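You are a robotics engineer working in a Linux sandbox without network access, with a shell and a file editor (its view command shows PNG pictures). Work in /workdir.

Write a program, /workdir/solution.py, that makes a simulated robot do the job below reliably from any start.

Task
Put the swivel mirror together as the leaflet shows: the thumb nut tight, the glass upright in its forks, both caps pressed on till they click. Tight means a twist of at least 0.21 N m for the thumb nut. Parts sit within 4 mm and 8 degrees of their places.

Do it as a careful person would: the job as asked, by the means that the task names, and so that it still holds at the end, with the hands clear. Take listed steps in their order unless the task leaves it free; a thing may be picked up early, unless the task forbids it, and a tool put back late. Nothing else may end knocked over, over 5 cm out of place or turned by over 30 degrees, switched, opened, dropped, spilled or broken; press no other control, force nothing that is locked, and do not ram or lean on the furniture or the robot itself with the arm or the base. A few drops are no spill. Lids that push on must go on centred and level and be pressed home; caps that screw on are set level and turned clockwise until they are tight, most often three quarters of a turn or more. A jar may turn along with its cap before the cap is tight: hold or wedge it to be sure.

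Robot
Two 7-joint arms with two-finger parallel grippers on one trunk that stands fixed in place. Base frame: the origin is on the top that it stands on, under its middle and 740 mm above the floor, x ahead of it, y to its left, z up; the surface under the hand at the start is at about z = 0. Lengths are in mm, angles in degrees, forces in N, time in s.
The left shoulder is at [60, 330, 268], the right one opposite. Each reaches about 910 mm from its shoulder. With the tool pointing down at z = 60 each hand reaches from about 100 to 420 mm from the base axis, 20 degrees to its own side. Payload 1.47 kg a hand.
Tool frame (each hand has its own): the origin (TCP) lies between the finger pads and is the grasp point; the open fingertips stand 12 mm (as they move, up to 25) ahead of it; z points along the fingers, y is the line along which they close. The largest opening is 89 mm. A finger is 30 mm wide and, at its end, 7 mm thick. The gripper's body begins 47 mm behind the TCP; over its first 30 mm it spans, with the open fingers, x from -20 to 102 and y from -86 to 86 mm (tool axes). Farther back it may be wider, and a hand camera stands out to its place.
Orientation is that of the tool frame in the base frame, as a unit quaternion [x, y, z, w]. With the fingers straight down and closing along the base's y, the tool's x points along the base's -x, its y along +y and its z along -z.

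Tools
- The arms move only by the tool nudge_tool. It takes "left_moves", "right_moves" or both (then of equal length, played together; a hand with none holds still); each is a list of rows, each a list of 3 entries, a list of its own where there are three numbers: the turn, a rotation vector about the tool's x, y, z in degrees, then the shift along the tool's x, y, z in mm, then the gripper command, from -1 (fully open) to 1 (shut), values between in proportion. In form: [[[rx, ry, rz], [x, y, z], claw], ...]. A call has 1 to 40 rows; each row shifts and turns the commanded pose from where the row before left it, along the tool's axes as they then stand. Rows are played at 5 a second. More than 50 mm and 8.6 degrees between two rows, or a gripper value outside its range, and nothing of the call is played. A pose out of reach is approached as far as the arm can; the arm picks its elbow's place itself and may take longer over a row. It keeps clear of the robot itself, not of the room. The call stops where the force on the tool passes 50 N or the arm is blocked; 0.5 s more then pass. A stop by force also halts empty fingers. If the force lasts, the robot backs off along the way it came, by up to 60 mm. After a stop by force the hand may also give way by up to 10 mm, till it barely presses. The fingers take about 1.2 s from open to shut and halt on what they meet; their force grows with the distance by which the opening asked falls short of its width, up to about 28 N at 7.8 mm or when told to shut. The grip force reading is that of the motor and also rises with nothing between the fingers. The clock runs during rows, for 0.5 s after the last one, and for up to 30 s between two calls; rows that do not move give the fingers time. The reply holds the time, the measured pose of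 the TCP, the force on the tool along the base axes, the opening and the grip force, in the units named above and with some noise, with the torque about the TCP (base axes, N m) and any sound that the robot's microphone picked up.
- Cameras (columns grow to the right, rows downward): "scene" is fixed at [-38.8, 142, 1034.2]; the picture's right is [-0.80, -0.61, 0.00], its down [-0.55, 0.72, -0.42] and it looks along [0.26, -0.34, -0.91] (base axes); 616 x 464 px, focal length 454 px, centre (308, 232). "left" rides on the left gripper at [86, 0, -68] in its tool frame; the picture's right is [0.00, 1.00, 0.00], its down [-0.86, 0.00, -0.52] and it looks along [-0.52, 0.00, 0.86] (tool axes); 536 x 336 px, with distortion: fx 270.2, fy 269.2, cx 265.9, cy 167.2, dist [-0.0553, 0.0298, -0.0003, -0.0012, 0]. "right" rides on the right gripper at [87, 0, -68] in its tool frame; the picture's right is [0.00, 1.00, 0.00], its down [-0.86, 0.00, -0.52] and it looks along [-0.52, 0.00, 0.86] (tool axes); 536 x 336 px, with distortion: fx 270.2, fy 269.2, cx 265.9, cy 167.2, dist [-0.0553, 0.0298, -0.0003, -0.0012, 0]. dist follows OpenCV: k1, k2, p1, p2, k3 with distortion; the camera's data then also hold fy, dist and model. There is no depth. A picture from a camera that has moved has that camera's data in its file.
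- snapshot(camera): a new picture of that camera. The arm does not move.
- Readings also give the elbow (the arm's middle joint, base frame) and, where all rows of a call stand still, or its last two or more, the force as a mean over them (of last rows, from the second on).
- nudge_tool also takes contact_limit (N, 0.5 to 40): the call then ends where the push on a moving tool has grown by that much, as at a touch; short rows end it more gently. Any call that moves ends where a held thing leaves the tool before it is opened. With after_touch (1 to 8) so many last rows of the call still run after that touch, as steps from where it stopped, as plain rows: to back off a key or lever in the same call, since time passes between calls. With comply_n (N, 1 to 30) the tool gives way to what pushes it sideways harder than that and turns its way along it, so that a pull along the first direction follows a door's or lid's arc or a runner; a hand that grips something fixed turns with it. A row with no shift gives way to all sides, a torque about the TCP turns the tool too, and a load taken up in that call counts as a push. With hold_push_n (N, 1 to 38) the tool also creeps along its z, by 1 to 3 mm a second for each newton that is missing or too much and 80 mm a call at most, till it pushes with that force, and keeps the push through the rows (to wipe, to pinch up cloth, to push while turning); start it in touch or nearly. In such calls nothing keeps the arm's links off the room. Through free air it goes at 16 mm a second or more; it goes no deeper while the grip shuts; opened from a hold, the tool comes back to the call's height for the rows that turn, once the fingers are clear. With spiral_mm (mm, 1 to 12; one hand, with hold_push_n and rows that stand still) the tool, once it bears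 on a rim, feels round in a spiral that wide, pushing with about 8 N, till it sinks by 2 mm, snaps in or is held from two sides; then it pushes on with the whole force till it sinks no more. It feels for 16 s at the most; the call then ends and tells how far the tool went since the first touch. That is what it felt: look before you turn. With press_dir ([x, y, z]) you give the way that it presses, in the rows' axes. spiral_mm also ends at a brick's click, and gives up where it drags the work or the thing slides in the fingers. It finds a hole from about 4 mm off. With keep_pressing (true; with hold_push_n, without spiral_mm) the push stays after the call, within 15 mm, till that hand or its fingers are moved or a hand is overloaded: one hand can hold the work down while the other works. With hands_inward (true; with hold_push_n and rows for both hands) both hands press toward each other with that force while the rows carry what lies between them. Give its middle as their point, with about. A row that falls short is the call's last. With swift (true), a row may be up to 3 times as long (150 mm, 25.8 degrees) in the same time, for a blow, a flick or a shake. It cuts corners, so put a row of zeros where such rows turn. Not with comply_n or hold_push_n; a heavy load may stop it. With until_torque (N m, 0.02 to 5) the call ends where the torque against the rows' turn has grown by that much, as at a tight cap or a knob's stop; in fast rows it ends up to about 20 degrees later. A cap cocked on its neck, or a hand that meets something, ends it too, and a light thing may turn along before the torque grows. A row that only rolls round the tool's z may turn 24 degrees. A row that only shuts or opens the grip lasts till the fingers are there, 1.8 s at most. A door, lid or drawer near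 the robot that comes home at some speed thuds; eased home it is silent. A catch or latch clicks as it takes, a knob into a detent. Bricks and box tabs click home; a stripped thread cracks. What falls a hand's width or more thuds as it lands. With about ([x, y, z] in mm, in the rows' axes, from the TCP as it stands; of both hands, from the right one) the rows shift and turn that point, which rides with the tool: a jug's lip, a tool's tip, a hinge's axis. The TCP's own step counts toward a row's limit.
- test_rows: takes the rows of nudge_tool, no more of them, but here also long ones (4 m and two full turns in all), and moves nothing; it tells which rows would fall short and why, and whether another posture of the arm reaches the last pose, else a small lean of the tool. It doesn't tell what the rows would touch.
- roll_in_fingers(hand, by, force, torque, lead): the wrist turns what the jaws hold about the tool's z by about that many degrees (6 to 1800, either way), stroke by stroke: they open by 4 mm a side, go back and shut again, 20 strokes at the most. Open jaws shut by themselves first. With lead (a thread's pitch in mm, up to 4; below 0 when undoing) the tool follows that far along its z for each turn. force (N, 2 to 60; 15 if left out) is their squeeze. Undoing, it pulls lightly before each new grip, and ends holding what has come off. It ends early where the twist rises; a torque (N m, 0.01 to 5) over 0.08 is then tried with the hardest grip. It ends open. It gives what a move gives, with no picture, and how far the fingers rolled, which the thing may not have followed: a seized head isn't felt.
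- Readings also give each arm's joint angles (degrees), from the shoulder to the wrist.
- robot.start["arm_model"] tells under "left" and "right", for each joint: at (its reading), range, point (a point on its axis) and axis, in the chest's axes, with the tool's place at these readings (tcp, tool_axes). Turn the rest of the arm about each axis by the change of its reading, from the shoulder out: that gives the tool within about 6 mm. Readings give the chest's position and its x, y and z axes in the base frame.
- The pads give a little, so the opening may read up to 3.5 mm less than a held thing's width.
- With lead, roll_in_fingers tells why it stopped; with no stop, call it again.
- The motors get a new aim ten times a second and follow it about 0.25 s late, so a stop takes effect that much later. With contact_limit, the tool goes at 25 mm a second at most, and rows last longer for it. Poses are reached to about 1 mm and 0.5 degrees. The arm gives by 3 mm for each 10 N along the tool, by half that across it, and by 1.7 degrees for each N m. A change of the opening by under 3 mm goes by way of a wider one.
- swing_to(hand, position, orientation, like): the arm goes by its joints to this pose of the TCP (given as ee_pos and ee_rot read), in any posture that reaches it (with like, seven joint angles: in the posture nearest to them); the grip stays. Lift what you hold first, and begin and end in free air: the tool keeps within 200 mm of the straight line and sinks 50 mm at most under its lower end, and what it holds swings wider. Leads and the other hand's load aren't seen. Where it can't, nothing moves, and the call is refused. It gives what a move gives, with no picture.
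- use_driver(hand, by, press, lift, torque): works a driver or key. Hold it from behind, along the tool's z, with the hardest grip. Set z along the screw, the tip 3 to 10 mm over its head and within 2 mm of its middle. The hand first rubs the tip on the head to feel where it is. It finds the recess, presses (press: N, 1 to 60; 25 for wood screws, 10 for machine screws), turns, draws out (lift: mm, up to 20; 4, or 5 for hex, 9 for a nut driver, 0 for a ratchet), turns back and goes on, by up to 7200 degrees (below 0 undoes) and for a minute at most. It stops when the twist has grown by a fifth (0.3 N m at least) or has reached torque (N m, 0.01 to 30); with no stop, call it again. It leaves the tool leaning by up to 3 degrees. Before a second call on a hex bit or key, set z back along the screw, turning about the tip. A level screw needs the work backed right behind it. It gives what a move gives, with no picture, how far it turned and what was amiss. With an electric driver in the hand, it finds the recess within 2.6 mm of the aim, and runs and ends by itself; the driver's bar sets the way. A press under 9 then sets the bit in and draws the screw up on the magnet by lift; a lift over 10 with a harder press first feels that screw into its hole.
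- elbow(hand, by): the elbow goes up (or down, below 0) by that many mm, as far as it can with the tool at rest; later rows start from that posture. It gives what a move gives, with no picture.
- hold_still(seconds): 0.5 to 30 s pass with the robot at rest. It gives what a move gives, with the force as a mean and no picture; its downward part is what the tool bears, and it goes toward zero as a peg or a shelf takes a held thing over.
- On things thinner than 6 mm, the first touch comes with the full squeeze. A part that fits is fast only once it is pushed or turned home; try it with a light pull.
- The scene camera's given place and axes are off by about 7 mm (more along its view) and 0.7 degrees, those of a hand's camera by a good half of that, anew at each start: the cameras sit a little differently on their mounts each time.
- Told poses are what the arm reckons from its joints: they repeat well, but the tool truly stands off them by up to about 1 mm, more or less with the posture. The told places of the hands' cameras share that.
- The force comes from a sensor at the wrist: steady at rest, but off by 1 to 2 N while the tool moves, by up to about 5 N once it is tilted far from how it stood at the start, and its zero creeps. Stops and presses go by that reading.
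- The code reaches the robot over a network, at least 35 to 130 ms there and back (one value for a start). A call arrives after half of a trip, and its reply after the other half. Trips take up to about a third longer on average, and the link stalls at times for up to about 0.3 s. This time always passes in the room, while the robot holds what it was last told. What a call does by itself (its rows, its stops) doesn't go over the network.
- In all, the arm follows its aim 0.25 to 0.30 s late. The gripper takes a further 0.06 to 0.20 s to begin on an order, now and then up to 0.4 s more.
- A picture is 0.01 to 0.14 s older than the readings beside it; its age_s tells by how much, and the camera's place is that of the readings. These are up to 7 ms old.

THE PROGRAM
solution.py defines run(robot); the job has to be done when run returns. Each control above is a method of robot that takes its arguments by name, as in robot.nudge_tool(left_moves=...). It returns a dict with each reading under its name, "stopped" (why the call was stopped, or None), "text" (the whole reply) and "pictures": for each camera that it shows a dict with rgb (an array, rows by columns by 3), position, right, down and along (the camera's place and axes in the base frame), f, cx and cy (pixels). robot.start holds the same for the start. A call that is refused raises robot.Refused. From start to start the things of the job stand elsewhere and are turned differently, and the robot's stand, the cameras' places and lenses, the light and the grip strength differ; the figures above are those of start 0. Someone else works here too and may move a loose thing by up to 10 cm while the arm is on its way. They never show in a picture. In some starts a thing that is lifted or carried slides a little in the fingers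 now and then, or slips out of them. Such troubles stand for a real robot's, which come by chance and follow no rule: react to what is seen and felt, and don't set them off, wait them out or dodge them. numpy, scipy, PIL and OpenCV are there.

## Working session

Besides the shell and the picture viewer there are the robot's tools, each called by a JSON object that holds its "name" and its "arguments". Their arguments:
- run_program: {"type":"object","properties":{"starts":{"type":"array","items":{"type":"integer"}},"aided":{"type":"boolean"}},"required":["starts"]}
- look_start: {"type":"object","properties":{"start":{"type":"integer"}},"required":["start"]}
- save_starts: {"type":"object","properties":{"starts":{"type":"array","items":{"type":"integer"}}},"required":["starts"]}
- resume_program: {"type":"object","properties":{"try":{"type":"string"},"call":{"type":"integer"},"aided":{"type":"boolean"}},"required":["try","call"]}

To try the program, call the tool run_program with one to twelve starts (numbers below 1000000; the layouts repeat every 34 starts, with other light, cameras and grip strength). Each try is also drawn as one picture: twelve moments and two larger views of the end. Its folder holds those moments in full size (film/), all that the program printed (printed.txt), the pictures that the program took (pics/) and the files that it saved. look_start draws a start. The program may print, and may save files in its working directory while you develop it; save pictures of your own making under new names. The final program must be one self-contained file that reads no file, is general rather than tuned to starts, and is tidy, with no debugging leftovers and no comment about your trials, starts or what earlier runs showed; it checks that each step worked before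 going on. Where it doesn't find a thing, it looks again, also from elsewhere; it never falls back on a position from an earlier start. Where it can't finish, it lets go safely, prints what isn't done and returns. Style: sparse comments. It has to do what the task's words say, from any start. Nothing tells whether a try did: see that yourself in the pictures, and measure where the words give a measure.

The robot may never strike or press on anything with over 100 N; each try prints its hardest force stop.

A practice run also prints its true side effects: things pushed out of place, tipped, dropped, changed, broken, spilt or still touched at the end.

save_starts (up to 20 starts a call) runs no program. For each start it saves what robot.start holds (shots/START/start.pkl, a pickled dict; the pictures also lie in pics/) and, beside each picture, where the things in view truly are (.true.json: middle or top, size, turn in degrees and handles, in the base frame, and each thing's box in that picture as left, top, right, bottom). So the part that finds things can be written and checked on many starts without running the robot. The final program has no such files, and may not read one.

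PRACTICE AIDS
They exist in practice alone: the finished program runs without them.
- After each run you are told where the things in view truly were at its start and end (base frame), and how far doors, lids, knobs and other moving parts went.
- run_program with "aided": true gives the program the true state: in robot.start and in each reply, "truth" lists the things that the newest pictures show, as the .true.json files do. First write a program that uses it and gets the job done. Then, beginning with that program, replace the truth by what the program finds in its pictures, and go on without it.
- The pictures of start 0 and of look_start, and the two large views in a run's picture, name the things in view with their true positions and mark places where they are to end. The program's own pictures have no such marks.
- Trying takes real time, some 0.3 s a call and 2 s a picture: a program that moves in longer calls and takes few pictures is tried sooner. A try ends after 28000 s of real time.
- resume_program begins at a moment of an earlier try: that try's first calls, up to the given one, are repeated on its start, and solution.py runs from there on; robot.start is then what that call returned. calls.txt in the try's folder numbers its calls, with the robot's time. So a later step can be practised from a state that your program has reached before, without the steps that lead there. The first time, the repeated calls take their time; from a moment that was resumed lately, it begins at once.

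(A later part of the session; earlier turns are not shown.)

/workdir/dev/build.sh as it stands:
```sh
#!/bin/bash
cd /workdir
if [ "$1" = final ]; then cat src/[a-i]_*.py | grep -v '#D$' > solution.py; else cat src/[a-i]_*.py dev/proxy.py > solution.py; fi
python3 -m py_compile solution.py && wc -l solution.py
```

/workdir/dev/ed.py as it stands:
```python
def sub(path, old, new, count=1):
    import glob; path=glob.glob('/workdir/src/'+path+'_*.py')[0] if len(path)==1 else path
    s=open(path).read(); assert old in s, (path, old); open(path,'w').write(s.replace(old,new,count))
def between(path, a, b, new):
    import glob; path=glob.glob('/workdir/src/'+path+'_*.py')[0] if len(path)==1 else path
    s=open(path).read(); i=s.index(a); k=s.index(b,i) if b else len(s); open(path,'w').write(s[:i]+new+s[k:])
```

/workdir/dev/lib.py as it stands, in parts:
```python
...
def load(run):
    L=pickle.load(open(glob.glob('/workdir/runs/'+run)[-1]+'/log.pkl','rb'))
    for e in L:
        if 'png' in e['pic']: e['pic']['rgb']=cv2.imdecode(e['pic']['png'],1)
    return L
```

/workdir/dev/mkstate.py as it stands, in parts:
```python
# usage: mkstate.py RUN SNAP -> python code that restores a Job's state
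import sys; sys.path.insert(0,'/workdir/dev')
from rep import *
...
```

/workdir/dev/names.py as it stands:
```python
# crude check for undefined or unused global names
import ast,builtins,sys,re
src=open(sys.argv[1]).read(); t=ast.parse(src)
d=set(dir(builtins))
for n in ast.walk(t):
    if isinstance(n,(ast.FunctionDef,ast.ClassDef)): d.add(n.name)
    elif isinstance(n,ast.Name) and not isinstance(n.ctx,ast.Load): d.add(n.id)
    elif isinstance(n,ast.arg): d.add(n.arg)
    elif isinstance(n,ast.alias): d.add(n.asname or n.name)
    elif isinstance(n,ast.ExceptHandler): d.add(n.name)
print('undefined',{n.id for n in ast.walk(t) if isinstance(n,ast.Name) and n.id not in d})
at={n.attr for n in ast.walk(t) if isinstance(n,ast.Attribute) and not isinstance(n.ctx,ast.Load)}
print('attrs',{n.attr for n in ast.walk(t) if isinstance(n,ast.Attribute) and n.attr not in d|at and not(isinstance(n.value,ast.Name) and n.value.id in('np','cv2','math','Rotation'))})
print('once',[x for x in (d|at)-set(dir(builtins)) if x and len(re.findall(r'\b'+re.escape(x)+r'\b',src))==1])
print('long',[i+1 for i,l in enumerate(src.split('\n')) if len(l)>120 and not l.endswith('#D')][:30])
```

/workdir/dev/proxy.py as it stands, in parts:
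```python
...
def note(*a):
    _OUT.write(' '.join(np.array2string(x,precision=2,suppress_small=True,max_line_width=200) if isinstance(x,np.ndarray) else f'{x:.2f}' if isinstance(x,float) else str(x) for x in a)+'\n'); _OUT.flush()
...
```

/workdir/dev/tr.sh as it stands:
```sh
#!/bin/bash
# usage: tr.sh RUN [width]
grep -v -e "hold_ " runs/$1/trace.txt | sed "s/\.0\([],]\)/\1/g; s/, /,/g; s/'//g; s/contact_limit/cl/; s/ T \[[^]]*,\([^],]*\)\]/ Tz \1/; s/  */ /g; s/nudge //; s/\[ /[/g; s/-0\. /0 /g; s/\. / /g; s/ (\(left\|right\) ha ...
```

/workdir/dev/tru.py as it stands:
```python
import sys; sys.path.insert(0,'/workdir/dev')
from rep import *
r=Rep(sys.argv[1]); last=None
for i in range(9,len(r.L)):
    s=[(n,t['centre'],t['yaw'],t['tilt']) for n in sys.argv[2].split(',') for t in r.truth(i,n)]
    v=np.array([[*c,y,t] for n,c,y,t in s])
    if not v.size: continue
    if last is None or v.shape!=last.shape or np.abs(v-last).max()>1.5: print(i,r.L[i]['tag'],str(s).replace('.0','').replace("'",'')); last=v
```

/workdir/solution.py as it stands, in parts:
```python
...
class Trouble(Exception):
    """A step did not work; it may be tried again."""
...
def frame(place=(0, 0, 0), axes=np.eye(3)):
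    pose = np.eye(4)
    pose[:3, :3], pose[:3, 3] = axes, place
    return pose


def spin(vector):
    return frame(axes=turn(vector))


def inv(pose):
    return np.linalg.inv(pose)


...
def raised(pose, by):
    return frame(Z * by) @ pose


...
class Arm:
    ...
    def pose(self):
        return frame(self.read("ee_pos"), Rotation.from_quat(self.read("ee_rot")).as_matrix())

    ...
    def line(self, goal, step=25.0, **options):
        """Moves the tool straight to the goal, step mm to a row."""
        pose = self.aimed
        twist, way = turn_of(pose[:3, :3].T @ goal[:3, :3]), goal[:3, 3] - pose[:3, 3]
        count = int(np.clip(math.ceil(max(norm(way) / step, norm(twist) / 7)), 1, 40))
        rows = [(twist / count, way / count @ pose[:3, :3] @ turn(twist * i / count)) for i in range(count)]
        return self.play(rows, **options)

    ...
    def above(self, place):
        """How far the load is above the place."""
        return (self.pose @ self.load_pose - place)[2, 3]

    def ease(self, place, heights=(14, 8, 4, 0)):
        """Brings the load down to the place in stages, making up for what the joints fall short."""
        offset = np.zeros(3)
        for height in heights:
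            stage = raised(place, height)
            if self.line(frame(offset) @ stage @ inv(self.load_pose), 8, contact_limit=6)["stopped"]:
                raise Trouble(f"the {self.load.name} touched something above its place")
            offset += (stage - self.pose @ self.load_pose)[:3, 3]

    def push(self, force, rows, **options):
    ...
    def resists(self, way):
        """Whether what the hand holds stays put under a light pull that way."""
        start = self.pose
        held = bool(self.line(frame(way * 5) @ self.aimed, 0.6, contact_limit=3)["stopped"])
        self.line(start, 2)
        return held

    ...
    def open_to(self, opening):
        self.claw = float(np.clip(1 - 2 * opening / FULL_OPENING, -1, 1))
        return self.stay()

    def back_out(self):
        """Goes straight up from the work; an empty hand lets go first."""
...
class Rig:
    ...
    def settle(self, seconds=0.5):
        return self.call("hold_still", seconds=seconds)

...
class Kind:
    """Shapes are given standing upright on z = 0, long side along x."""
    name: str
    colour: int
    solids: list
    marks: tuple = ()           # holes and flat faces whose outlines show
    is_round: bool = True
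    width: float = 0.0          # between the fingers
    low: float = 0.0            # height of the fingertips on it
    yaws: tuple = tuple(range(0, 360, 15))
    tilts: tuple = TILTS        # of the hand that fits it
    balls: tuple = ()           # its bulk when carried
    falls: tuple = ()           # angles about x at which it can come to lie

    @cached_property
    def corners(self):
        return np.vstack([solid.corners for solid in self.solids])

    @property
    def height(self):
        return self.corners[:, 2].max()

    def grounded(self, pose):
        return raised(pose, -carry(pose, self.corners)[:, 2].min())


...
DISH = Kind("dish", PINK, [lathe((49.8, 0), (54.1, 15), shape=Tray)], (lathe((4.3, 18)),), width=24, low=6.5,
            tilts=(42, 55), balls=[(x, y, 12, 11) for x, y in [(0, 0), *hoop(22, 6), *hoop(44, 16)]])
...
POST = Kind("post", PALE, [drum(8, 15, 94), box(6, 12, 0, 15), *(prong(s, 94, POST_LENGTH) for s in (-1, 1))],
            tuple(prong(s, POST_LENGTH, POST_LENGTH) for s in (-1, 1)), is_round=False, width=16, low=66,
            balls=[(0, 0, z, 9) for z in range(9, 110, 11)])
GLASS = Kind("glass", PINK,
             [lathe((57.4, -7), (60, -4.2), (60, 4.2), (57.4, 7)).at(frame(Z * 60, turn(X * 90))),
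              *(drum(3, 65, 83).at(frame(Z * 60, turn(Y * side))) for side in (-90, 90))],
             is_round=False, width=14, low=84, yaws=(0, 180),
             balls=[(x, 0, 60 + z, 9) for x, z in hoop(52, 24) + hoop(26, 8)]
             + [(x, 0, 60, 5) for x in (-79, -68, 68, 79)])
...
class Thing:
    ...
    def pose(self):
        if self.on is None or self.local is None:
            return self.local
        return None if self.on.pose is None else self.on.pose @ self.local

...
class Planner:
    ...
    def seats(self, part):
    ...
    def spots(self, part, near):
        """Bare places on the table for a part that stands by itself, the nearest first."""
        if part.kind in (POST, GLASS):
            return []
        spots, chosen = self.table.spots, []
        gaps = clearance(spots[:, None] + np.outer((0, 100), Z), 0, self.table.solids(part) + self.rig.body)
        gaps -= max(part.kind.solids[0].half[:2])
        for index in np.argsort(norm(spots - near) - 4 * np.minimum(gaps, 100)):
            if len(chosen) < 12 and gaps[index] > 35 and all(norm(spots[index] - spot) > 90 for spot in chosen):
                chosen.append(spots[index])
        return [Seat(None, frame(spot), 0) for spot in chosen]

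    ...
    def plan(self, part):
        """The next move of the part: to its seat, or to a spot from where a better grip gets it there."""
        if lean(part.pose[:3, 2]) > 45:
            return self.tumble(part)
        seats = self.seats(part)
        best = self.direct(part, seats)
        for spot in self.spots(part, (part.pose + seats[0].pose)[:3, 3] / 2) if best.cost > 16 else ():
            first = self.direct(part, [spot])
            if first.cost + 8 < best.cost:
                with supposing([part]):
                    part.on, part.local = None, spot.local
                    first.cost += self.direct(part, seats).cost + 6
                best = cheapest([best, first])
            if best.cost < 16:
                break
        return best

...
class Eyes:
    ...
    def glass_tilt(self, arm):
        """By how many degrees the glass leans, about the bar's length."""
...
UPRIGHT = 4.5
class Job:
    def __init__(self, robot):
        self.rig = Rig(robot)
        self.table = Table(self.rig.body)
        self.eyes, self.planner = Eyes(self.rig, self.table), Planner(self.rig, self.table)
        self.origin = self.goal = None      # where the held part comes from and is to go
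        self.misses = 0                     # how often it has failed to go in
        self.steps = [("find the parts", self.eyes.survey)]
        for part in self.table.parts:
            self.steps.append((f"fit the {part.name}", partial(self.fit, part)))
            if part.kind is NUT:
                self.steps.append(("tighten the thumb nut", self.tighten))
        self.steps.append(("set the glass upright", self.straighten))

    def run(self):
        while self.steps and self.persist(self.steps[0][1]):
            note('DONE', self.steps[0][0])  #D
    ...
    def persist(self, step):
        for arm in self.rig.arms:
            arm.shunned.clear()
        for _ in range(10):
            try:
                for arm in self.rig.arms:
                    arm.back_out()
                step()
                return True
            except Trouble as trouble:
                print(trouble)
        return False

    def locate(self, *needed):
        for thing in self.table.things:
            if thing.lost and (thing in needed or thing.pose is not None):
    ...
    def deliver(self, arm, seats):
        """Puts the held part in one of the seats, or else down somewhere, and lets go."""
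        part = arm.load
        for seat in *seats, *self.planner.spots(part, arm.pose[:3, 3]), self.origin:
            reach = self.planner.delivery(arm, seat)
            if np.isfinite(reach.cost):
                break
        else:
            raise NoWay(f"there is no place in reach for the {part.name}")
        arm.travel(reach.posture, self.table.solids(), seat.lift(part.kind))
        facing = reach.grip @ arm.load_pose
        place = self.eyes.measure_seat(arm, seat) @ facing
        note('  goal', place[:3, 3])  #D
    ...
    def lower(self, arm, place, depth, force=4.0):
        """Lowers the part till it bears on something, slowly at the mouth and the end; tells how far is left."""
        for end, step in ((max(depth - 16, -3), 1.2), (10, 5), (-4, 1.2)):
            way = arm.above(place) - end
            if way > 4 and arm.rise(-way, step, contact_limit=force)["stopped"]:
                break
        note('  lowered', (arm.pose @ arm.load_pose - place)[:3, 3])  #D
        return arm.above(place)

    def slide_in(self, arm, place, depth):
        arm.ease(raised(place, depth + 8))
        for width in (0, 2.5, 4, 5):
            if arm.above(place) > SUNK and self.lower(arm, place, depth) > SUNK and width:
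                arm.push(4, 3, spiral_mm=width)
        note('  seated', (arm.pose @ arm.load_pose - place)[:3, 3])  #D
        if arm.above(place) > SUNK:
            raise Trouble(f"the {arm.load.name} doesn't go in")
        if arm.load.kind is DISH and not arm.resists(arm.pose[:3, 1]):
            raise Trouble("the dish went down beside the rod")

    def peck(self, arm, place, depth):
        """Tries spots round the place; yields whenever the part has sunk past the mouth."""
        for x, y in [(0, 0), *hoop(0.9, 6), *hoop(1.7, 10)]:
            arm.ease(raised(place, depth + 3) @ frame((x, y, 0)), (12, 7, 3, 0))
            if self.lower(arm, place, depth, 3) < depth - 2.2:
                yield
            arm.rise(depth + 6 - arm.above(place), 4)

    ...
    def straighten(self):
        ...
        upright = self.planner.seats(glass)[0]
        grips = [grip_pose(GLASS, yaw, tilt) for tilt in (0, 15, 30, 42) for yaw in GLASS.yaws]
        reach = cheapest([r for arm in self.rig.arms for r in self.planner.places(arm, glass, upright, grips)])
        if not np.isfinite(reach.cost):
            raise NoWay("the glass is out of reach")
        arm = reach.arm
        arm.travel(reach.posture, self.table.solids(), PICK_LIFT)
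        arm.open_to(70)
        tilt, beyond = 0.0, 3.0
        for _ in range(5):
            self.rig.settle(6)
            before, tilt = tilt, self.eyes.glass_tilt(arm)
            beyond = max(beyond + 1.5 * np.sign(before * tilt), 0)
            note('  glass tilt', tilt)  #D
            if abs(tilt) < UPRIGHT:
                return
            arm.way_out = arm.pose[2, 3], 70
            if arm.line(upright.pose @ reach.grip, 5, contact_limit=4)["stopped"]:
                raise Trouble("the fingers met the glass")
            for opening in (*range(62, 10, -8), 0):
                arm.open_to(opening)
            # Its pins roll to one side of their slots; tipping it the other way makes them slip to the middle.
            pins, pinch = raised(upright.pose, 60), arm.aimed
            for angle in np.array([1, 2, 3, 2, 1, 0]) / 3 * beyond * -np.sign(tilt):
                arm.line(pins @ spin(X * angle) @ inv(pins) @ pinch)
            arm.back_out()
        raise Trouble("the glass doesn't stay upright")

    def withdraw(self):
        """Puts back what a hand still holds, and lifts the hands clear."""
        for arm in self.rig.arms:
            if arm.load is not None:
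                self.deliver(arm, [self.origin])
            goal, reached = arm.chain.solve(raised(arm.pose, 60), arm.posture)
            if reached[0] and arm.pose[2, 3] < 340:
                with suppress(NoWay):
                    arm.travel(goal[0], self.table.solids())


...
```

```bash
cd /workdir && cat > /tmp/e1.py <<'EOF'
import sys; sys.path.insert(0,'/workdir/dev')
from ed import *
# glass
between('i','        tilt, beyond = 0.0, 3.0\n','        raise Trouble("the glass doesn\'t stay upright")','''        for attempt in range(5):
            self.rig.settle(3)
            tilt = self.eyes.glass_tilt(arm)
            note('  glass tilt', tilt)  #D
            if abs(tilt) < UPRIGHT:
                return
            arm.way_out = arm.pose[2, 3], 70
            if arm.line(upright.pose @ reach.grip, 5, contact_limit=4)["stopped"]:
                raise Trouble("the fingers met the glass")
            for opening in (*range(62, 20, -8), 0):
                arm.open_to(opening)
            # Its pins roll to one side of their slots; tipping it the other way makes them slip to the middle.
            pins, pinch = raised(upright.pose, 60), arm.aimed
            for angle in np.array([0.5, 1, 0.5, 0]) * (4, 3, 5)[attempt % 3] * -np.sign(tilt):
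                arm.line(pins @ spin(X * angle) @ inv(pins) @ pinch)
            # It comes to rest between barely open fingers.
            arm.open_to(GLASS.width + 3.5)
            self.rig.settle(1)
            arm.back_out()
''')
sub('i','''                self.steps.append(("tighten the thumb nut", self.tighten))
        self.steps.append(("set the glass upright", self.straighten))
''','''                self.steps.append(("tighten the thumb nut", self.tighten))
            if part.kind is GLASS:
                self.steps.append(("set the glass upright", self.straighten))
        self.steps.append(("see that the glass is still upright", self.straighten))
''')
# ease
sub('c','''        """Brings the load down to the place in stages, making up for what the joints fall short."""''',
'''        """Brings the load to the place in stages, making up for what the joints fall short; False at a touch."""''')
sub('c','''                raise Trouble(f"the {self.load.name} touched something above its place")
            offset += (stage - self.pose @ self.load_pose)[:3, 3]
''','''                return False
            offset += (stage - self.pose @ self.load_pose)[:3, 3]
        return True
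''')
sub('i','''        arm.ease(raised(place, depth + 8))
        for width in''','''        if not arm.ease(raised(place, depth + 8)):
            # The part hangs lower than it looked.
            place = raised(place, arm.above(place) - depth)
            note('  early touch', place[:3, 3])  #D
        for width in''')
sub('i','''        if arm.load.kind is DISH and not arm.resists(arm.pose[:3, 1]):
            raise Trouble("the dish went down beside the rod")
''','''        if arm.above(place) < -6.5 or arm.load.kind is DISH and not arm.resists(arm.pose[:3, 1]):
            raise Trouble(f"the {arm.load.name} went down beside its place")
''')
sub('i','(10, 5), (-4, 1.2))','(10, 5), (-8, 1.2))')
sub('i','''            arm.ease(raised(place, depth + 3) @ frame((x, y, 0)), (12, 7, 3, 0))
''','''            if not arm.ease(raised(place, depth + 3) @ frame((x, y, 0)), (12, 7, 3, 0)):
                raise Trouble(f"the {arm.load.name} touched something above its place")
''')
# last resort
sub('g','''        """Bare places on the table for a part that stands by itself, the nearest first."""
        if part.kind in (POST, GLASS):
            return []
''','''        """Bare places on the table for the part, the nearest first."""
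''')
sub('g','if best.cost > 16 else ():','if best.cost > 16 and part.kind.stands else ():')
sub('g','''        for spot in self.spots(part, (part.pose + seats[0].pose)[:3, 3] / 2) if''','''        midway = (part.pose + seats[0].pose)[:3, 3] / 2
        for spot in self.spots(part, midway) if''')
sub('d','''    is_round: bool = True
    width''','''    is_round: bool = True
    stands: bool = True         # by itself
    width''')
sub('d','''            balls=[(0, 0, z, 9) for z in range(9, 110, 11)])''','''            stands=False, balls=[(0, 0, z, 9) for z in range(9, 110, 11)])''')
sub('d','is_round=False, width=14, low=84','is_round=False, stands=False, width=14, low=84')
sub('i','''        for seat in *seats, *self.planner.spots(part, arm.pose[:3, 3]), self.origin:
''','''        spots = self.planner.spots(part, arm.pose[:3, 3]) if part.kind.stands else []
        for seat in *seats, *spots, self.origin:
''')
sub('i','''                self.deliver(arm, [self.origin])
''','''                self.deliver(arm, [self.origin] if self.misses < 5 else self.planner.spots(arm.load, arm.pose[:3, 3]))
''')
EOF
python3 /tmp/e1.py && dev/build.sh && python3 dev/names.py solution.py; cat dev/proxy.py
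```

```text
2109 solution.py
undefined set()
attrs {'argmax', 'tolist', 'append', 'add', 'astype', 'argmin', 'reduce', 'format_exc', 'reshape', 'snapshot', 'startswith', 'split', 'write', 'get', 'extract_stack', 'as_quat', 'fromkeys', 'T', 'insert', 'as_rotvec', 'as_matrix', 'mean', 'time', 'items', 'eigh', 'join', 'flush', 'search', 'dump', 'pop', 'setter', 'transpose'}
once ['__getattr__', '_sys']
long [2074, 2082, 2088, 2092, 2093, 2094, 2095, 2098, 2106, 2109]

# ---- development logging
import pickle as _pk, time as _tm, traceback as _tb, builtins as _bi, sys as _sys
_LOG=[]; _OUT=open('trace.txt','w'); _T0=_tm.time()
def note(*a):
    _OUT.write(' '.join(np.array2string(x,precision=2,suppress_small=True,max_line_width=200) if isinstance(x,np.ndarray) else f'{x:.2f}' if isinstance(x,float) else str(x) for x in a)+'\n'); _OUT.flush()
def print(*a):
    note('PRINT',*a); _bi.print(*a)
class _Proxy:
    def __init__(s,r): s._r=r; s.start=r.start; s.Refused=r.Refused; s._n=0; s._last=r.start; s._h='left'
    def __getattr__(s,name):
        def f(**kw):
            s._n+=1
            st=[x.name for x in _tb.extract_stack() if x.name not in('f','call','play','run','<module>','settle','main') and x.name[0]!='_'][-4:]
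            try: o=getattr(s._r,name)(**kw)
            except s._r.Refused as e:
                note(f'#{s._n}',name,'REFUSED',e,kw if name=='swing_to' else ''); raise
            if name=='snapshot':
                c=kw['camera']; p=dict(o['pictures'][c]); p['png']=cv2.imencode('.png',p.pop('rgb'))[1]
                _LOG.append(dict(tag=f'#{s._n} '+'/'.join(st[-3:-1]),cam=c,pic=p,read={k:v for k,v in s._last.items() if k not in('pictures','text','truth')},truth=o.get('truth')))
                note(f'#{s._n}','SNAP',len(_LOG),c,'/'.join(st))
            elif name=='test_rows': note(f'#{s._n}','test',o['text'])
            else:
                s._last=o; h=s._h=kw.get('hand') or ('left' if 'left_moves' in kw else 'right' if 'right_moves' in kw else s._h)
                ex=[l for l in o['text'].split('\n') if not l.startswith(('left_','right_','chest','time')) and 'joints allow' not in l]
                op={k:v for k,v in kw.items() if k not in('hand','left_moves','right_moves','position','orientation','like','seconds')}
                if name=='swing_to': op='dq %.0f q %s'%(np.abs(np.array(kw['like'])-o[h+'_joint angles']).max(),np.round(o[h+'_joint angles']).astype(int).tolist())
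                elif 'press_dir' in op: op['press_dir']='..'
                if 'about' in op: op['about']='..'
                note(f'#{s._n}','%.0f/%.0f'%(o['time'],_tm.time()-_T0),name[:5],h[0],'/'.join(st[-3:]),op or '',o[h+'_ee_pos'],'F',o[h+'_force'],'T',o[h+'_wrist_torque'],'op',o[h+'_opening'],o[h+'_finger_force'],('STOP '+o['stopped'].replace('stopped in ','').replace('the force on the tool changed by as much as was asked','touch').split('; the commanded')[0]) if o['stopped'] else '',*[l for l in ex if not o['stopped'] or o['stopped'] not in l])
            return o
        return f
_run=run
def run(robot):
    try: _run(_Proxy(robot))
    except Exception: note(_tb.format_exc()); _bi.print('CRASH',_tb.format_exc()[-600:])
    finally:
        _pk.dump(_LOG,open('log.pkl','wb')); _pk.dump(dict(robot.start),open('start.pkl','wb')); note('real',_tm.time()-_T0); _OUT.close()
def keep(eyes,arm,axes):
    tb=eyes.table; c=eyes.cameras[arm]
    _LOG[-1]['st']=dict(tool=frame(arm.pose[:3,3],axes),mount=c.mount,told=c.told,tcol=c.table,load=arm.load and tb.things.index(arm.load),load_pose=arm.load_pose,things=[(t.on and tb.things.index(t.on),t.local,t.lost) for t in tb.things])
```

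{"name": "run_program", "arguments": {"starts": [135,136,137,138,139,140,141,142,143,144,145,146], "aided": true}}

```text
start 135: the program ran to its end; ended at 664 s after 421 calls; force stops 0; side effects: none; picture: runs/023_start135/film.png
truly, at the start (base frame, mm): mirror foot middle [392.0, -241.0, 62.0], turned 80.0 degrees; trinket dish middle [186.0, -159.0, 9.0], turned -91.0 degrees; stem sleeve middle [484.0, 132.0, 30.0], turned -154.0 degrees; cross bar middle [379.0, -64.0, 8.0], turned -39.0 degrees; fork post middle [188.0, -267.0, 61.0], turned -54.0 degrees; fork post middle [225.0, -319.0, 61.0], turned -54.0 degrees; round mirror middle [401.0, -444.0, 64.0], turned -125.0 degrees; thumb nut middle [117.0, 101.0, 8.0], turned 17.0 degrees; post cap middle [199.0, -580.0, 11.0], turned 88.0 degrees; post cap middle [426.0, -600.0, 11.0], turned 74.0 degrees; leaflet middle [665.0, -232.0, 133.0], turned -89.0 degrees; post holder middle [207.0, -293.0, 9.0], turned -54.0 degrees
truly, at the end (base frame, mm): mirror foot middle [393.0, -242.0, 62.0], turned 79.0 degrees; trinket dish middle [394.0, -242.0, 27.0], turned -68.0 degrees; stem sleeve middle [394.0, -242.0, 66.0], turned 172.0 degrees; cross bar middle [394.0, -243.0, 104.0], turned -1.0 degrees; fork post middle [468.0, -244.0, 154.0], turned 179.0 degrees; fork post middle [320.0, -242.0, 154.0], turned -1.0 degrees; round mirror middle [394.0, -243.0, 194.0], turned 179.0 degrees; thumb nut middle [393.0, -242.0, 119.0], turned 91.0 degrees; post cap middle [320.0, -242.0, 214.0], turned -28.0 degrees; post cap middle [468.0, -244.0, 214.0], turned 103.0 degrees; leaflet middle [665.0, -232.0, 133.0], turned -89.0 degrees; mirror holder middle [400.0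, -444.0, 15.0], turned -125.0 degrees; post holder middle [206.0, -293.0, 9.0], turned -55.0 degrees
the dish slipped out of the left hand
The mirror is put together.

start 136: the program ran to its end; ended at 766 s after 423 calls; force stops 0; side effects: none; picture: runs/023_start136/film.png
truly, at the start (base frame, mm): mirror foot middle [203.0, -139.0, 62.0], turned -161.0 degrees; trinket dish middle [308.0, 195.0, 9.0], turned 119.0 degrees; stem sleeve middle [77.0, -95.0, 30.0], turned 19.0 degrees; cross bar middle [378.0, -71.0, 8.0], turned -124.0 degrees; fork post middle [207.0, -341.0, 61.0], turned -97.0 degrees; fork post middle [199.0, -404.0, 61.0], turned -97.0 degrees; round mirror middle [347.0, -440.0, 64.0], turned -83.0 degrees; post cap middle [205.0, -263.0, 11.0], turned 102.0 degrees; post cap middle [415.0, -367.0, 11.0], turned -47.0 degrees; leaflet middle [604.0, -66.0, 133.0], turned -86.0 degrees; mirror holder middle [348.0, -440.0, 15.0], turned -83.0 degrees; post holder middle [203.0, -373.0, 9.0], turned -97.0 degrees; clipboard middle [580.0, -630.0, 9.0], turned -96.0 degrees
truly, at the end (base frame, mm): mirror foot middle [204.0, -132.0, 62.0], turned -170.0 degrees; trinket dish middle [204.0, -132.0, 27.0], turned 27.0 degrees; stem sleeve middle [204.0, -132.0, 66.0], turned -39.0 degrees; cross bar middle [203.0, -131.0, 104.0], turned -149.0 degrees; fork post middle [267.0, -93.0, 154.0], turned 32.0 degrees; fork post middle [140.0, -169.0, 154.0], turned 31.0 degrees; round mirror middle [203.0, -131.0, 194.0], turned 31.0 degrees; thumb nut middle [204.0, -132.0, 119.0], turned 15.0 degrees; post cap middle [140.0, -169.0, 214.0], turned 91.0 degrees; post cap middle [267.0, -93.0, 214.0],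 turned -11.0 degrees; post holder middle [203.0, -372.0, 9.0], turned -97.0 degrees
The mirror is put together.

start 137: the program ran to its end; ended at 754 s after 446 calls; force stops 0; side effects: none; picture: runs/023_start137/film.png
truly, at the start (base frame, mm): mirror foot middle [470.0, -102.0, 62.0], turned 56.0 degrees; trinket dish middle [255.0, -143.0, 9.0], turned 87.0 degrees; stem sleeve middle [145.0, -207.0, 30.0], turned 164.0 degrees; cross bar middle [293.0, 34.0, 8.0], turned 67.0 degrees; fork post middle [657.0, 30.0, 61.0], turned -31.0 degrees; fork post middle [712.0, -3.0, 61.0], turned -31.0 degrees; round mirror middle [612.0, 135.0, 64.0], turned 9.0 degrees; thumb nut middle [103.0, 43.0, 8.0], turned -14.0 degrees; post cap middle [870.0, -37.0, 11.0], turned 178.0 degrees; post cap middle [591.0, -170.0, 11.0], turned -58.0 degrees; leaflet middle [425.0, 320.0, 133.0], turned -5.0 degrees; post holder middle [685.0, 13.0, 9.0], turned -31.0 degrees; mirror holder middle [613.0, 135.0, 15.0], turned 9.0 degrees
truly, at the end (base frame, mm): mirror foot middle [460.0, -106.0, 62.0], turned 44.0 degrees; trinket dish middle [460.0, -106.0, 27.0], turned 98.0 degrees; cross bar middle [460.0, -107.0, 104.0], turned 8.0 degrees; fork post middle [386.0, -117.0, 154.0], turned 8.0 degrees; fork post middle [533.0, -97.0, 154.0], turned 8.0 degrees; round mirror middle [460.0, -107.0, 194.0], turned 7.0 degrees; thumb nut middle [460.0, -106.0, 119.0], turned -16.0 degrees; post cap middle [386.0, -117.0, 214.0], turned -36.0 degrees; post cap middle [533.0, -97.0, 214.0], turned -51.0 degrees; leaflet middle [425.0, 320.0, 133.0], turned -5.0 degrees; post holder middle [684.0, 14.0, 9.0], turned -31.0 degrees;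 mirror holder middle [613.0, 135.0, 15.0], turned 9.0 degrees
the cap is not where it was
The mirror is put together.

start 138: the program ran to its end; ended at 759 s after 492 calls; force stops 0; side effects: none; picture: runs/023_start138/film.png
truly, at the start (base frame, mm): mirror foot middle [451.0, 134.0, 62.0], turned 77.0 degrees; trinket dish middle [190.0, 199.0, 9.0], turned -153.0 degrees; stem sleeve middle [369.0, 340.0, 30.0], turned 60.0 degrees; cross bar middle [462.0, 366.0, 8.0], turned 90.0 degrees; fork post middle [260.0, 54.0, 61.0], turned -115.0 degrees; fork post middle [232.0, -3.0, 61.0], turned -115.0 degrees; round mirror middle [480.0, -65.0, 64.0], turned -62.0 degrees; thumb nut middle [318.0, 147.0, 8.0], turned 46.0 degrees; post cap middle [297.0, -321.0, 11.0], turned 141.0 degrees; mirror holder middle [480.0, -66.0, 15.0], turned -62.0 degrees; leaflet middle [655.0, 147.0, 133.0], turned -86.0 degrees; post holder middle [246.0, 26.0, 9.0], turned -115.0 degrees; clipboard middle [630.0, -380.0, 9.0], turned -96.0 degrees
truly, at the end (base frame, mm): mirror foot middle [451.0, 134.0, 62.0], turned 77.0 degrees; trinket dish middle [451.0, 133.0, 27.0], turned 176.0 degrees; stem sleeve middle [451.0, 133.0, 66.0], turned 24.0 degrees; cross bar middle [451.0, 134.0, 104.0], turned -60.0 degrees; fork post middle [414.0, 198.0, 154.0], turned -60.0 degrees; fork post middle [488.0, 69.0, 154.0], turned -60.0 degrees; round mirror middle [451.0, 134.0, 194.0], turned -60.0 degrees; thumb nut middle [451.0, 134.0, 119.0], turned -165.0 degrees; post cap middle [488.0, 69.0, 214.0], turned 27.0 degrees; post cap middle [414.0, 198.0, 214.0], turned -22.0 degrees; leaflet middle [655.0, 147.0, 133.0], turned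 -86.0 degrees; clipboard middle [630.0, -380.0, 9.0], turned -96.0 degrees; mirror holder middle [480.0, -65.0, 15.0], turned -62.0 degrees; post holder middle [246.0, 25.0, 9.0], turned -115.0 degrees
The mirror is put together.

start 139: the program ran to its end; ended at 1814 s after 954 calls; force stops 0; side effects: none; picture: runs/023_start139/film.png
truly, at the start (base frame, mm): mirror foot middle [421.0, -253.0, 62.0], turned 114.0 degrees; trinket dish middle [312.0, -3.0, 9.0], turned 87.0 degrees; stem sleeve middle [186.0, -16.0, 30.0], turned -100.0 degrees; cross bar middle [230.0, 251.0, 8.0], turned 105.0 degrees; fork post middle [198.0, -323.0, 61.0], turned -85.0 degrees; fork post middle [204.0, -387.0, 61.0], turned -85.0 degrees; round mirror middle [391.0, -470.0, 64.0], turned -89.0 degrees; thumb nut middle [458.0, 62.0, 8.0], turned 145.0 degrees; post cap middle [258.0, -252.0, 11.0], turned -132.0 degrees; post cap middle [301.0, -461.0, 11.0], turned -20.0 degrees; leaflet middle [674.0, -207.0, 133.0], turned -94.0 degrees
truly, at the end (base frame, mm): mirror foot middle [420.0, -254.0, 62.0], turned 112.0 degrees; trinket dish middle [420.0, -254.0, 27.0], turned 72.0 degrees; cross bar middle [421.0, -254.0, 104.0], turned -22.0 degrees; fork post middle [227.0, -339.0, 8.0], turned 1.0 degrees; fork post middle [352.0, -226.0, 154.0], turned -22.0 degrees; round mirror middle [391.0, -470.0, 64.0], turned -89.0 degrees; thumb nut middle [420.0, -254.0, 119.0], turned -101.0 degrees; post cap middle [258.0, -252.0, 11.0], turned -132.0 degrees; leaflet middle [674.0, -207.0, 133.0], turned -94.0 degrees; mirror holder middle [391.0, -470.0, 15.0], turned -89.0 degrees
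the post slipped out of the right hand
the post is nowhere to be seen
the post is nowhere to be seen
the post is nowhere to be seen
the post is nowhere to be seen
the post is nowhere to be seen
the post is nowhere to be seen
the post is nowhere to be seen
the post is nowhere to be seen
the post is nowhere to be seen
Not done: fit the post; fit the glass; set the glass upright; fit the cap; fit the cap; see that the glass is still upright

start 140: the program ran to its end; ended at 760 s after 437 calls; force stops 0; side effects: none; picture: runs/023_start140/film.png
truly, at the start (base frame, mm): mirror foot middle [315.0, -275.0, 62.0], turned 43.0 degrees; trinket dish middle [207.0, -86.0, 9.0], turned -2.0 degrees; cross bar middle [281.0, 88.0, 8.0], turned 129.0 degrees; fork post middle [179.0, -338.0, 61.0], turned -91.0 degrees; fork post middle [179.0, -402.0, 61.0], turned -91.0 degrees; round mirror middle [380.0, -492.0, 64.0], turned -90.0 degrees; post cap middle [211.0, -519.0, 11.0], turned -11.0 degrees; post cap middle [97.0, -437.0, 11.0], turned 158.0 degrees; leaflet middle [553.0, -337.0, 133.0], turned -100.0 degrees
truly, at the end (base frame, mm): mirror foot middle [315.0, -275.0, 62.0], turned 41.0 degrees; trinket dish middle [314.0, -276.0, 27.0], turned 5.0 degrees; stem sleeve middle [315.0, -275.0, 66.0], turned 153.0 degrees; cross bar middle [314.0, -275.0, 104.0], turned 158.0 degrees; fork post middle [246.0, -247.0, 154.0], turned -22.0 degrees; fork post middle [382.0, -303.0, 154.0], turned 158.0 degrees; round mirror middle [314.0, -275.0, 194.0], turned -22.0 degrees; thumb nut middle [315.0, -275.0, 119.0], turned -32.0 degrees; post cap middle [382.0, -303.0, 214.0], turned -129.0 degrees; post cap middle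 [246.0, -247.0, 214.0], turned 31.0 degrees; leaflet middle [553.0, -337.0, 133.0], turned -100.0 degrees; post holder middle [179.0, -370.0, 9.0], turned -91.0 degrees; mirror holder middle [379.0, -492.0, 15.0], turned -90.0 degrees
the cap is not where it was
The mirror is put together.

start 141: the program ran to its end; ended at 687 s after 397 calls; force stops 0; side effects: none; picture: runs/023_start141/film.png
truly, at the start (base frame, mm): mirror foot middle [364.0, 112.0, 62.0], turned 176.0 degrees; trinket dish middle [347.0, 501.0, 9.0], turned 177.0 degrees; stem sleeve middle [465.0, 161.0, 30.0], turned -3.0 degrees; cross bar middle [283.0, 357.0, 8.0], turned 20.0 degrees; fork post middle [204.0, 73.0, 61.0], turned -117.0 degrees; fork post middle [175.0, 16.0, 61.0], turned -117.0 degrees; round mirror middle [447.0, -67.0, 64.0], turned -86.0 degrees; thumb nut middle [303.0, 234.0, 8.0], turned 29.0 degrees; post cap middle [244.0, 139.0, 11.0], turned -80.0 degrees; post cap middle [415.0, -274.0, 11.0], turned 173.0 degrees; mirror holder middle [447.0, -68.0, 15.0], turned -86.0 degrees; leaflet middle [616.0, 115.0, 133.0], turned -97.0 degrees; post holder middle [189.0, 45.0, 9.0], turned -117.0 degrees; clipboard middle [630.0, -380.0, 9.0], turned -96.0 degrees
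truly, at the end (base frame, mm): mirror foot middle [355.0, 120.0, 62.0], turned 167.0 degrees; trinket dish middle [355.0, 120.0, 27.0], turned 178.0 degrees; stem sleeve middle [355.0, 120.0, 66.0], turned 4.0 degrees; cross bar middle [355.0, 119.0, 104.0], turned -109.0 degrees; fork post middle [379.0, 189.0, 154.0], turned -109.0 degrees; fork post middle [331.0, 49.0, 154.0], turned -109.0 degrees; round mirror middle [354.0, 119.0, 194.0], turned -109.0 degrees; thumb nut middle [355.0, 120.0, 119.0], turned 125.0 degrees; post cap middle [331.0, 49.0, 214.0], turned 153.0 degrees; post cap middle [379.0, 189.0, 214.0], turned -139.0 degrees; leaflet middle [616.0, 115.0, 133.0], turned -97.0 degrees; post holder middle [189.0, 45.0, 9.0], turned -117.0 degrees; mirror holder middle [447.0, -67.0, 15.0], turned -86.0 degrees
the cap is not where it was
The mirror is put together.

start 142: the program ran to its end; ended at 689 s after 393 calls; force stops 0; side effects: none; picture: runs/023_start142/film.png
truly, at the start (base frame, mm): mirror foot middle [342.0, -298.0, 62.0], turned 87.0 degrees; trinket dish middle [283.0, -58.0, 9.0], turned -21.0 degrees; stem sleeve middle [397.0, 231.0, 30.0], turned -106.0 degrees; cross bar middle [271.0, 116.0, 8.0], turned -157.0 degrees; fork post middle [155.0, -281.0, 61.0], turned -84.0 degrees; round mirror middle [366.0, -481.0, 64.0], turned -71.0 degrees; thumb nut middle [415.0, -42.0, 8.0], turned 175.0 degrees; post cap middle [409.0, -592.0, 11.0], turned -177.0 degrees; post cap middle [255.0, -480.0, 11.0], turned 109.0 degrees; leaflet middle [665.0, -193.0, 133.0], turned -88.0 degrees; mirror holder middle [367.0, -481.0, 15.0], turned -71.0 degrees
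truly, at the end (base frame, mm): mirror foot middle [349.0, -301.0, 62.0], turned 74.0 degrees; trinket dish middle [348.0, -301.0, 27.0], turned -42.0 degrees; stem sleeve middle [349.0, -301.0, 66.0], turned 179.0 degrees; cross bar middle [349.0, -302.0, 104.0], turned 87.0 degrees; fork post middle [352.0, -228.0, 154.0], turned -93.0 degrees; fork post middle [345.0, -375.0, 154.0], turned -92.0 degrees; round mirror middle [348.0, -302.0, 194.0], turned 87.0 degrees; thumb nut middle [349.0, -301.0, 119.0], turned -76.0 degrees; post cap middle [345.0, -375.0, 214.0], turned 123.0 degrees; post cap middle [352.0, -228.0, 214.0], turned -131.0 degrees; mirror holder middle [366.0, -481.0, 15.0], turned -71.0 degrees; post holder middle [158.0, -313.0, 9.0], turned -84.0 degrees; leaflet middle [665.0, -193.0, 133.0], turned -88.0 degrees; clipboard middle [630.0, -730.0, 9.0], turned -96.0 degrees
the post doesn't go in
The mirror is put together.

start 143: the program ran to its end; ended at 610 s after 392 calls; force stops 0; side effects: none; picture: runs/023_start143/film.png
truly, at the start (base frame, mm): mirror foot middle [450.0, 21.0, 62.0], turned -92.0 degrees; trinket dish middle [495.0, -167.0, 9.0], turned 123.0 degrees; stem sleeve middle [260.0, -21.0, 30.0], turned 55.0 degrees; cross bar middle [234.0, 101.0, 8.0], turned -27.0 degrees; fork post middle [633.0, -106.0, 61.0], turned 15.0 degrees; fork post middle [694.0, -90.0, 61.0], turned 15.0 degrees; round mirror middle [824.0, 19.0, 64.0], turned 10.0 degrees; thumb nut middle [301.0, -137.0, 8.0], turned -84.0 degrees; post cap middle [568.0, -5.0, 11.0], turned -169.0 degrees; post cap middle [677.0, 22.0, 11.0], turned 34.0 degrees; post holder middle [664.0, -98.0, 9.0],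 turned 15.0 degrees; leaflet middle [587.0, 311.0, 133.0], turned 1.0 degrees
truly, at the end (base frame, mm): mirror foot middle [449.0, 22.0, 62.0], turned -93.0 degrees; trinket dish middle [449.0, 23.0, 27.0], turned 144.0 degrees; stem sleeve middle [450.0, 23.0, 66.0], turned 35.0 degrees; cross bar middle [449.0, 22.0, 104.0], turned -121.0 degrees; fork post middle [410.0, -41.0, 154.0], turned 59.0 degrees; fork post middle [487.0, 85.0, 154.0], turned 58.0 degrees; round mirror middle [448.0, 22.0, 194.0], turned 59.0 degrees; thumb nut middle [449.0, 22.0, 119.0], turned 73.0 degrees; post cap middle [487.0, 85.0, 214.0], turned 48.0 degrees; post cap middle [410.0, -41.0, 214.0], turned -64.0 degrees; leaflet middle [587.0, 311.0, 133.0], turned 1.0 degrees; post holder middle [664.0, -98.0, 9.0], turned 15.0 degrees
The mirror is put together.

start 144: the program ran to its end; ended at 670 s after 409 calls; force stops 0; side effects: none; picture: runs/023_start144/film.png
truly, at the start (base frame, mm): mirror foot middle [192.0, -99.0, 62.0], turned 71.0 degrees; trinket dish middle [391.0, -46.0, 9.0], turned -131.0 degrees; stem sleeve middle [345.0, 192.0, 30.0], turned 128.0 degrees; cross bar middle [178.0, 148.0, 8.0], turned -51.0 degrees; fork post middle [288.0, -313.0, 61.0], turned -88.0 degrees; fork post middle [290.0, -377.0, 61.0], turned -88.0 degrees; round mirror middle [439.0, -340.0, 64.0], turned -82.0 degrees; thumb nut middle [417.0, 305.0, 8.0], turned 118.0 degrees; post cap middle [377.0, -409.0, 11.0], turned -154.0 degrees; post cap middle [216.0, -417.0, 11.0], turned -115.0 degrees; leaflet middle [621.0, -80.0, 133.0], turned -95.0 degrees; mirror holder middle [439.0, -340.0, 15.0], turned -82.0 degrees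; post holder middle [289.0, -345.0, 9.0], turned -88.0 degrees; clipboard middle [630.0, -580.0, 9.0], turned -96.0 degrees
truly, at the end (base frame, mm): mirror foot middle [190.0, -93.0, 62.0], turned 66.0 degrees; trinket dish middle [190.0, -93.0, 27.0], turned -160.0 degrees; stem sleeve middle [190.0, -93.0, 66.0], turned 123.0 degrees; cross bar middle [189.0, -93.0, 104.0], turned -84.0 degrees; fork post middle [197.0, -167.0, 154.0], turned -84.0 degrees; fork post middle [182.0, -19.0, 154.0], turned -84.0 degrees; round mirror middle [190.0, -94.0, 194.0], turned 96.0 degrees; thumb nut middle [190.0, -93.0, 119.0], turned 178.0 degrees; post cap middle [182.0, -19.0, 214.0], turned -40.0 degrees; post cap middle [197.0, -167.0, 214.0], turned -178.0 degrees; post holder middle [288.0, -345.0, 9.0], turned -88.0 degrees
the dish slipped out of the left hand
The mirror is put together.

start 145: the program ran to its end; ended at 588 s after 377 calls; force stops 0; side effects: none; picture: runs/023_start145/film.png
truly, at the start (base frame, mm): mirror foot middle [254.0, 254.0, 62.0], turned 37.0 degrees; trinket dish middle [186.0, 600.0, 9.0], turned 4.0 degrees; stem sleeve middle [431.0, 367.0, 30.0], turned 149.0 degrees; cross bar middle [342.0, 520.0, 8.0], turned 87.0 degrees; fork post middle [298.0, 72.0, 61.0], turned -96.0 degrees; fork post middle [292.0, 8.0, 61.0], turned -96.0 degrees; round mirror middle [455.0, -53.0, 64.0], turned -64.0 degrees; thumb nut middle [183.0, 466.0, 8.0], turned -50.0 degrees; post cap middle [312.0, -273.0, 11.0], turned -66.0 degrees; post cap middle [374.0, 18.0, 11.0], turned -7.0 degrees; mirror holder middle [456.0, -53.0, 15.0], turned -64.0 degrees; leaflet middle [657.0, 114.0, 133.0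], turned -90.0 degrees; post holder middle [295.0, 40.0, 9.0], turned -96.0 degrees
truly, at the end (base frame, mm): mirror foot middle [251.0, 254.0, 62.0], turned 33.0 degrees; trinket dish middle [252.0, 254.0, 27.0], turned -88.0 degrees; stem sleeve middle [251.0, 254.0, 66.0], turned -3.0 degrees; cross bar middle [251.0, 255.0, 104.0], turned -84.0 degrees; fork post middle [244.0, 328.0, 154.0], turned -84.0 degrees; fork post middle [259.0, 181.0, 154.0], turned -84.0 degrees; round mirror middle [252.0, 256.0, 194.0], turned -84.0 degrees; thumb nut middle [251.0, 254.0, 119.0], turned 29.0 degrees; post cap middle [244.0, 328.0, 214.0], turned 103.0 degrees; post cap middle [259.0, 181.0, 214.0], turned -51.0 degrees; post holder middle [295.0, 40.0, 9.0], turned -96.0 degrees
The mirror is put together.

start 146: the program ran to its end; ended at 868 s after 499 calls; force stops 0; side effects: none; picture: runs/023_start146/film.png
truly, at the start (base frame, mm): mirror foot middle [517.0, 41.0, 62.0], turned -2.0 degrees; trinket dish middle [306.0, -57.0, 9.0], turned -179.0 degrees; stem sleeve middle [322.0, 110.0, 30.0], turned 95.0 degrees; cross bar middle [145.0, 90.0, 8.0], turned -12.0 degrees; fork post middle [599.0, -190.0, 61.0], turned -24.0 degrees; fork post middle [658.0, -216.0, 61.0], turned -24.0 degrees; round mirror middle [769.0, 34.0, 64.0], turned 3.0 degrees; thumb nut middle [193.0, -58.0, 8.0], turned 149.0 degrees; post cap middle [497.0, -78.0, 11.0], turned -133.0 degrees; post cap middle [616.0, 14.0, 11.0], turned -54.0 degrees; leaflet middle [506.0, 326.0, 133.0], turned -11.0 degrees; post holder middle [628.0, -203.0, 9.0], turned -24.0 degrees
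truly, at the end (base frame, mm): mirror foot middle [517.0, 41.0, 62.0], turned -3.0 degrees; trinket dish middle [517.0, 41.0, 27.0], turned -141.0 degrees; stem sleeve middle [517.0, 42.0, 66.0], turned 100.0 degrees; cross bar middle [518.0, 41.0, 104.0], turned -140.0 degrees; fork post middle [575.0, 89.0, 154.0], turned 39.0 degrees; fork post middle [460.0, -5.0, 154.0], turned 39.0 degrees; round mirror middle [518.0, 42.0, 194.0], turned 39.0 degrees; thumb nut middle [517.0, 41.0, 119.0], turned 176.0 degrees; post cap middle [575.0, 89.0, 214.0], turned -172.0 degrees; post cap middle [460.0, -6.0, 214.0], turned -13.0 degrees; leaflet middle [506.0, 326.0, 133.0], turned -11.0 degrees; mirror holder middle [769.0, 34.0, 15.0], turned 2.0 degrees; post holder middle [628.0, -203.0, 9.0], turned -24.0 degrees
the dish slipped out of the left hand
the thumb nut slipped out of the right hand
the cap is not where it was
The mirror is put together.
```

```bash
cd /workdir; for r in runs/023_*; do echo $r $(grep -e "glass tilt" -e "DONE set the glass" -e "early touch" $r/trace.txt | sed 's/glass tilt//; s/DONE.*/|/' | tr -d '\n'); done; dev/tr.sh 023_start139 | grep -n -B28 -A8 "slipped out" | cut -c1-190; python3 dev/tru.py 023_start139 "post" | tail
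```

```text
runs/023_start135 -2.03| -8.44 -0.31
runs/023_start136 -8.92 -0.45| -2.96
runs/023_start137 -1.13| -9.08 -0.27
runs/023_start138 9.24 -5.27 -2.03| -9.32 -7.81 -9.46 9.09 -1.45
runs/023_start139
runs/023_start140 1.12| 2.16
runs/023_start141 -8.94 -0.70| -1.52
runs/023_start142 -0.85| 9.40 -0.73
runs/023_start143 -0.22| 9.27 -1.71
runs/023_start144 -0.49| 8.93 -0.23
runs/023_start145 0.52| -0.20
runs/023_start146 -0.18| -1.71
277- fit cross bar q 0.98 at [419.83 -254.38 95.3 ] 157.78 moved [0.21 -0.16 0 ] [0 0 -0.07]
278- goal [351.33 -226.39 96.3 ]
279-#220 401/670 r slide_in/ease/line {cl: 6} [351.9,-226.2,225.3] F [0.8,-0.4,-0.4] Tz -0.02 op 15.60 
280-#221 402/671 r slide_in/ease/line {cl: 6} [352.7,-227,219.6] F [0.9,-0.5,-0.5] Tz -0.02 op 15.60 
281-#222 403/672 r slide_in/ease/line {cl: 6} [352.5,-225.3,216.4] F [0.9,-0.3,-0.6] Tz -0.01 op 15.60 
282-#223 404/674 r slide_in/ease/line {cl: 6} [352.2,-225.9,211.6] F [0.8,-0.5,-0.5] Tz -0.01 op 15.60 
283-#224 408/681 r lower/rise/line {cl: 4.0} [352.2,-226,189.1] F [0.9,-0.3,0.5] Tz -0.01 op 15.60 STOP row 20: touch
284- lowered [-0.29 -0.07 0.4 ]
285- seated [-0.29 -0.07 0.4 ]
286-#225 410/683 r back_out/open_to/stay [352.2,-226,189.1] F [0.8,-0.4,0.1] Tz -0.01 op 28.00 
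287-#226 412/684 r back_out/rise/line [351.5,-226.2,259.4] F [0.9,-0.6,0] Tz -0.03 op 28.00 
288-#228 SNAP 38 right fit/deliver/confirm/look
289- track foot 0.87 0.86 0.87 at [419.44 -254.39 -1.13] 1.16 moved [-0.19 -0.17 -0.43] -0.00 bare 0.00
290- fit post q 0.74 at [350.62 -226.72 95.41] 157.36 moved [-0.28 -0.24 -0.46] [-0.13 0.11 -0.49]
291-DONE fit the post
292-PLAN post right 5.71 tilt 30.00 seat [487.97 -282.29 95.87] lean 0.00 0.00
293-#229 416/691 r reach_for/open_to/stay [351.7,-226.2,258.7] F [0.8,-0.4,-0.2] Tz -0.01 op 36.00 
294-#230 420/694 swing r travel/follow/swing dq 3 q [-16,-46,-8,166,11,85,-149] [199.8,-323.4,156.5] F [0.9,-0.4,-0.2] Tz 0.06 op 36.00 
295-#232 SNAP 39 right fit/pick/reach_for/look
296- track post holder 0.82 0.82 0.82 at [201.43 -354.38 -0.79] 94.91 moved [0.22 -0.08 -0.39] -0.18 bare 0.00
297-#233 423/698 r pick/reach_for/line {cl: 5} [199.1,-323.5,121.6] F [1,-0.5,0] Tz 0.05 op 36.00 
298-#235 SNAP 40 right fit/pick/reach_for/look
299- track post holder 0.81 0.81 0.81 at [201.47 -354.4 -1.12] 95.03 moved [0.04 -0.02 -0.33] 0.12 bare 0.00
300-#236 427/703 r pick/reach_for/line {cl: 5} [199.3,-323.2,95.9] F [0.8,-0.5,0] Tz 0.04 op 36.00 
301-#237 428/704 r grip/open_to/stay [199.3,-323.2,95.9] F [0.8,-0.3,-0.1] Tz 0.04 op 16.00 
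302-#239 SNAP 41 right fit/pick/note_grip/look
303-#240 432/710 r back_out/rise/line [198.7,-323,156.8] F [0.7,-0.4,-0.9] Tz 0.04 op 16.00 
304-#241 435/715 swing r travel/follow/swing dq 1 q [1,-44,-1,151,-1,73,-75] [320.1,-330,239.7] F [0.7,-0.8,-0.3] Tz 0.01 op 0.00 STOP stopped: the held thing left the tool h
305:PRINT the post slipped out of the right hand
306-#242 436/716 r back_out/open_to/stay [320,-330,239.7] F [0.7,-0.7,-0.2] Tz 0.01 op 16.00 
307-#243 437/717 r back_out/rise/line [320.1,-330,240.8] F [0.8,-0.6,-0.2] Tz 0.01 op 16.00 
308-#244 439/719 swing r travel/follow/swing dq 1 q [-29,-70,-3,147,19,89,-58] [262.1,-357.6,362.2] F [0.8,-0.3,-0.3] Tz 0.06 op 16.00 
309-#246 SNAP 42 right locate/seek/peer/look
310-#247 444/726 swing r travel/follow/swing dq 0 q [33,-62,0,139,0,103,-57] [195,-243.2,357.2] F [0.8,-0.6,-0.1] Tz 0.02 op 16.00 
311-#249 SNAP 43 right locate/seek/peer/look
312-#250 450/734 swing r travel/follow/swing dq 1 q [-34,-27,-1,121,0,85,25] [338,-522.6,356.2] F [0.8,-0.5,-0.1] Tz 0.02 op 16.00 
313-#252 SNAP 44 right locate/seek/peer/look
38 #228 deliver/confirm [(post, [198, -323, 61], -85, 0), (post, [352, -226, 154], -22, 0)]
42 #246 seek/peer [(post, [227, -339, 8], 1, 90), (post, [352, -226, 154], -22, 0)]
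59 #304 seek/peer [(post, [352, -226, 154], -22, 0)]
60 #308 seek/peer [(post, [227, -339, 8], 1, 90), (post, [352, -226, 154], -22, 0)]
61 #312 seek/peer [(post, [352, -226, 154], -22, 0)]
62 #318 seek/peer [(post, [227, -339, 8], 1, 90), (post, [352, -226, 154], -22, 0)]
77 #371 seek/peer [(post, [352, -226, 154], -22, 0)]
78 #374 seek/peer [(post, [227, -339, 8], 1, 90), (post, [352, -226, 154], -22, 0)]
82 #391 seek/peer [(post, [352, -226, 154], -22, 0)]
85 #406 seek/peer [(post, [227, -339, 8], 1, 90), (post, [352, -226, 154], -22, 0)]
```

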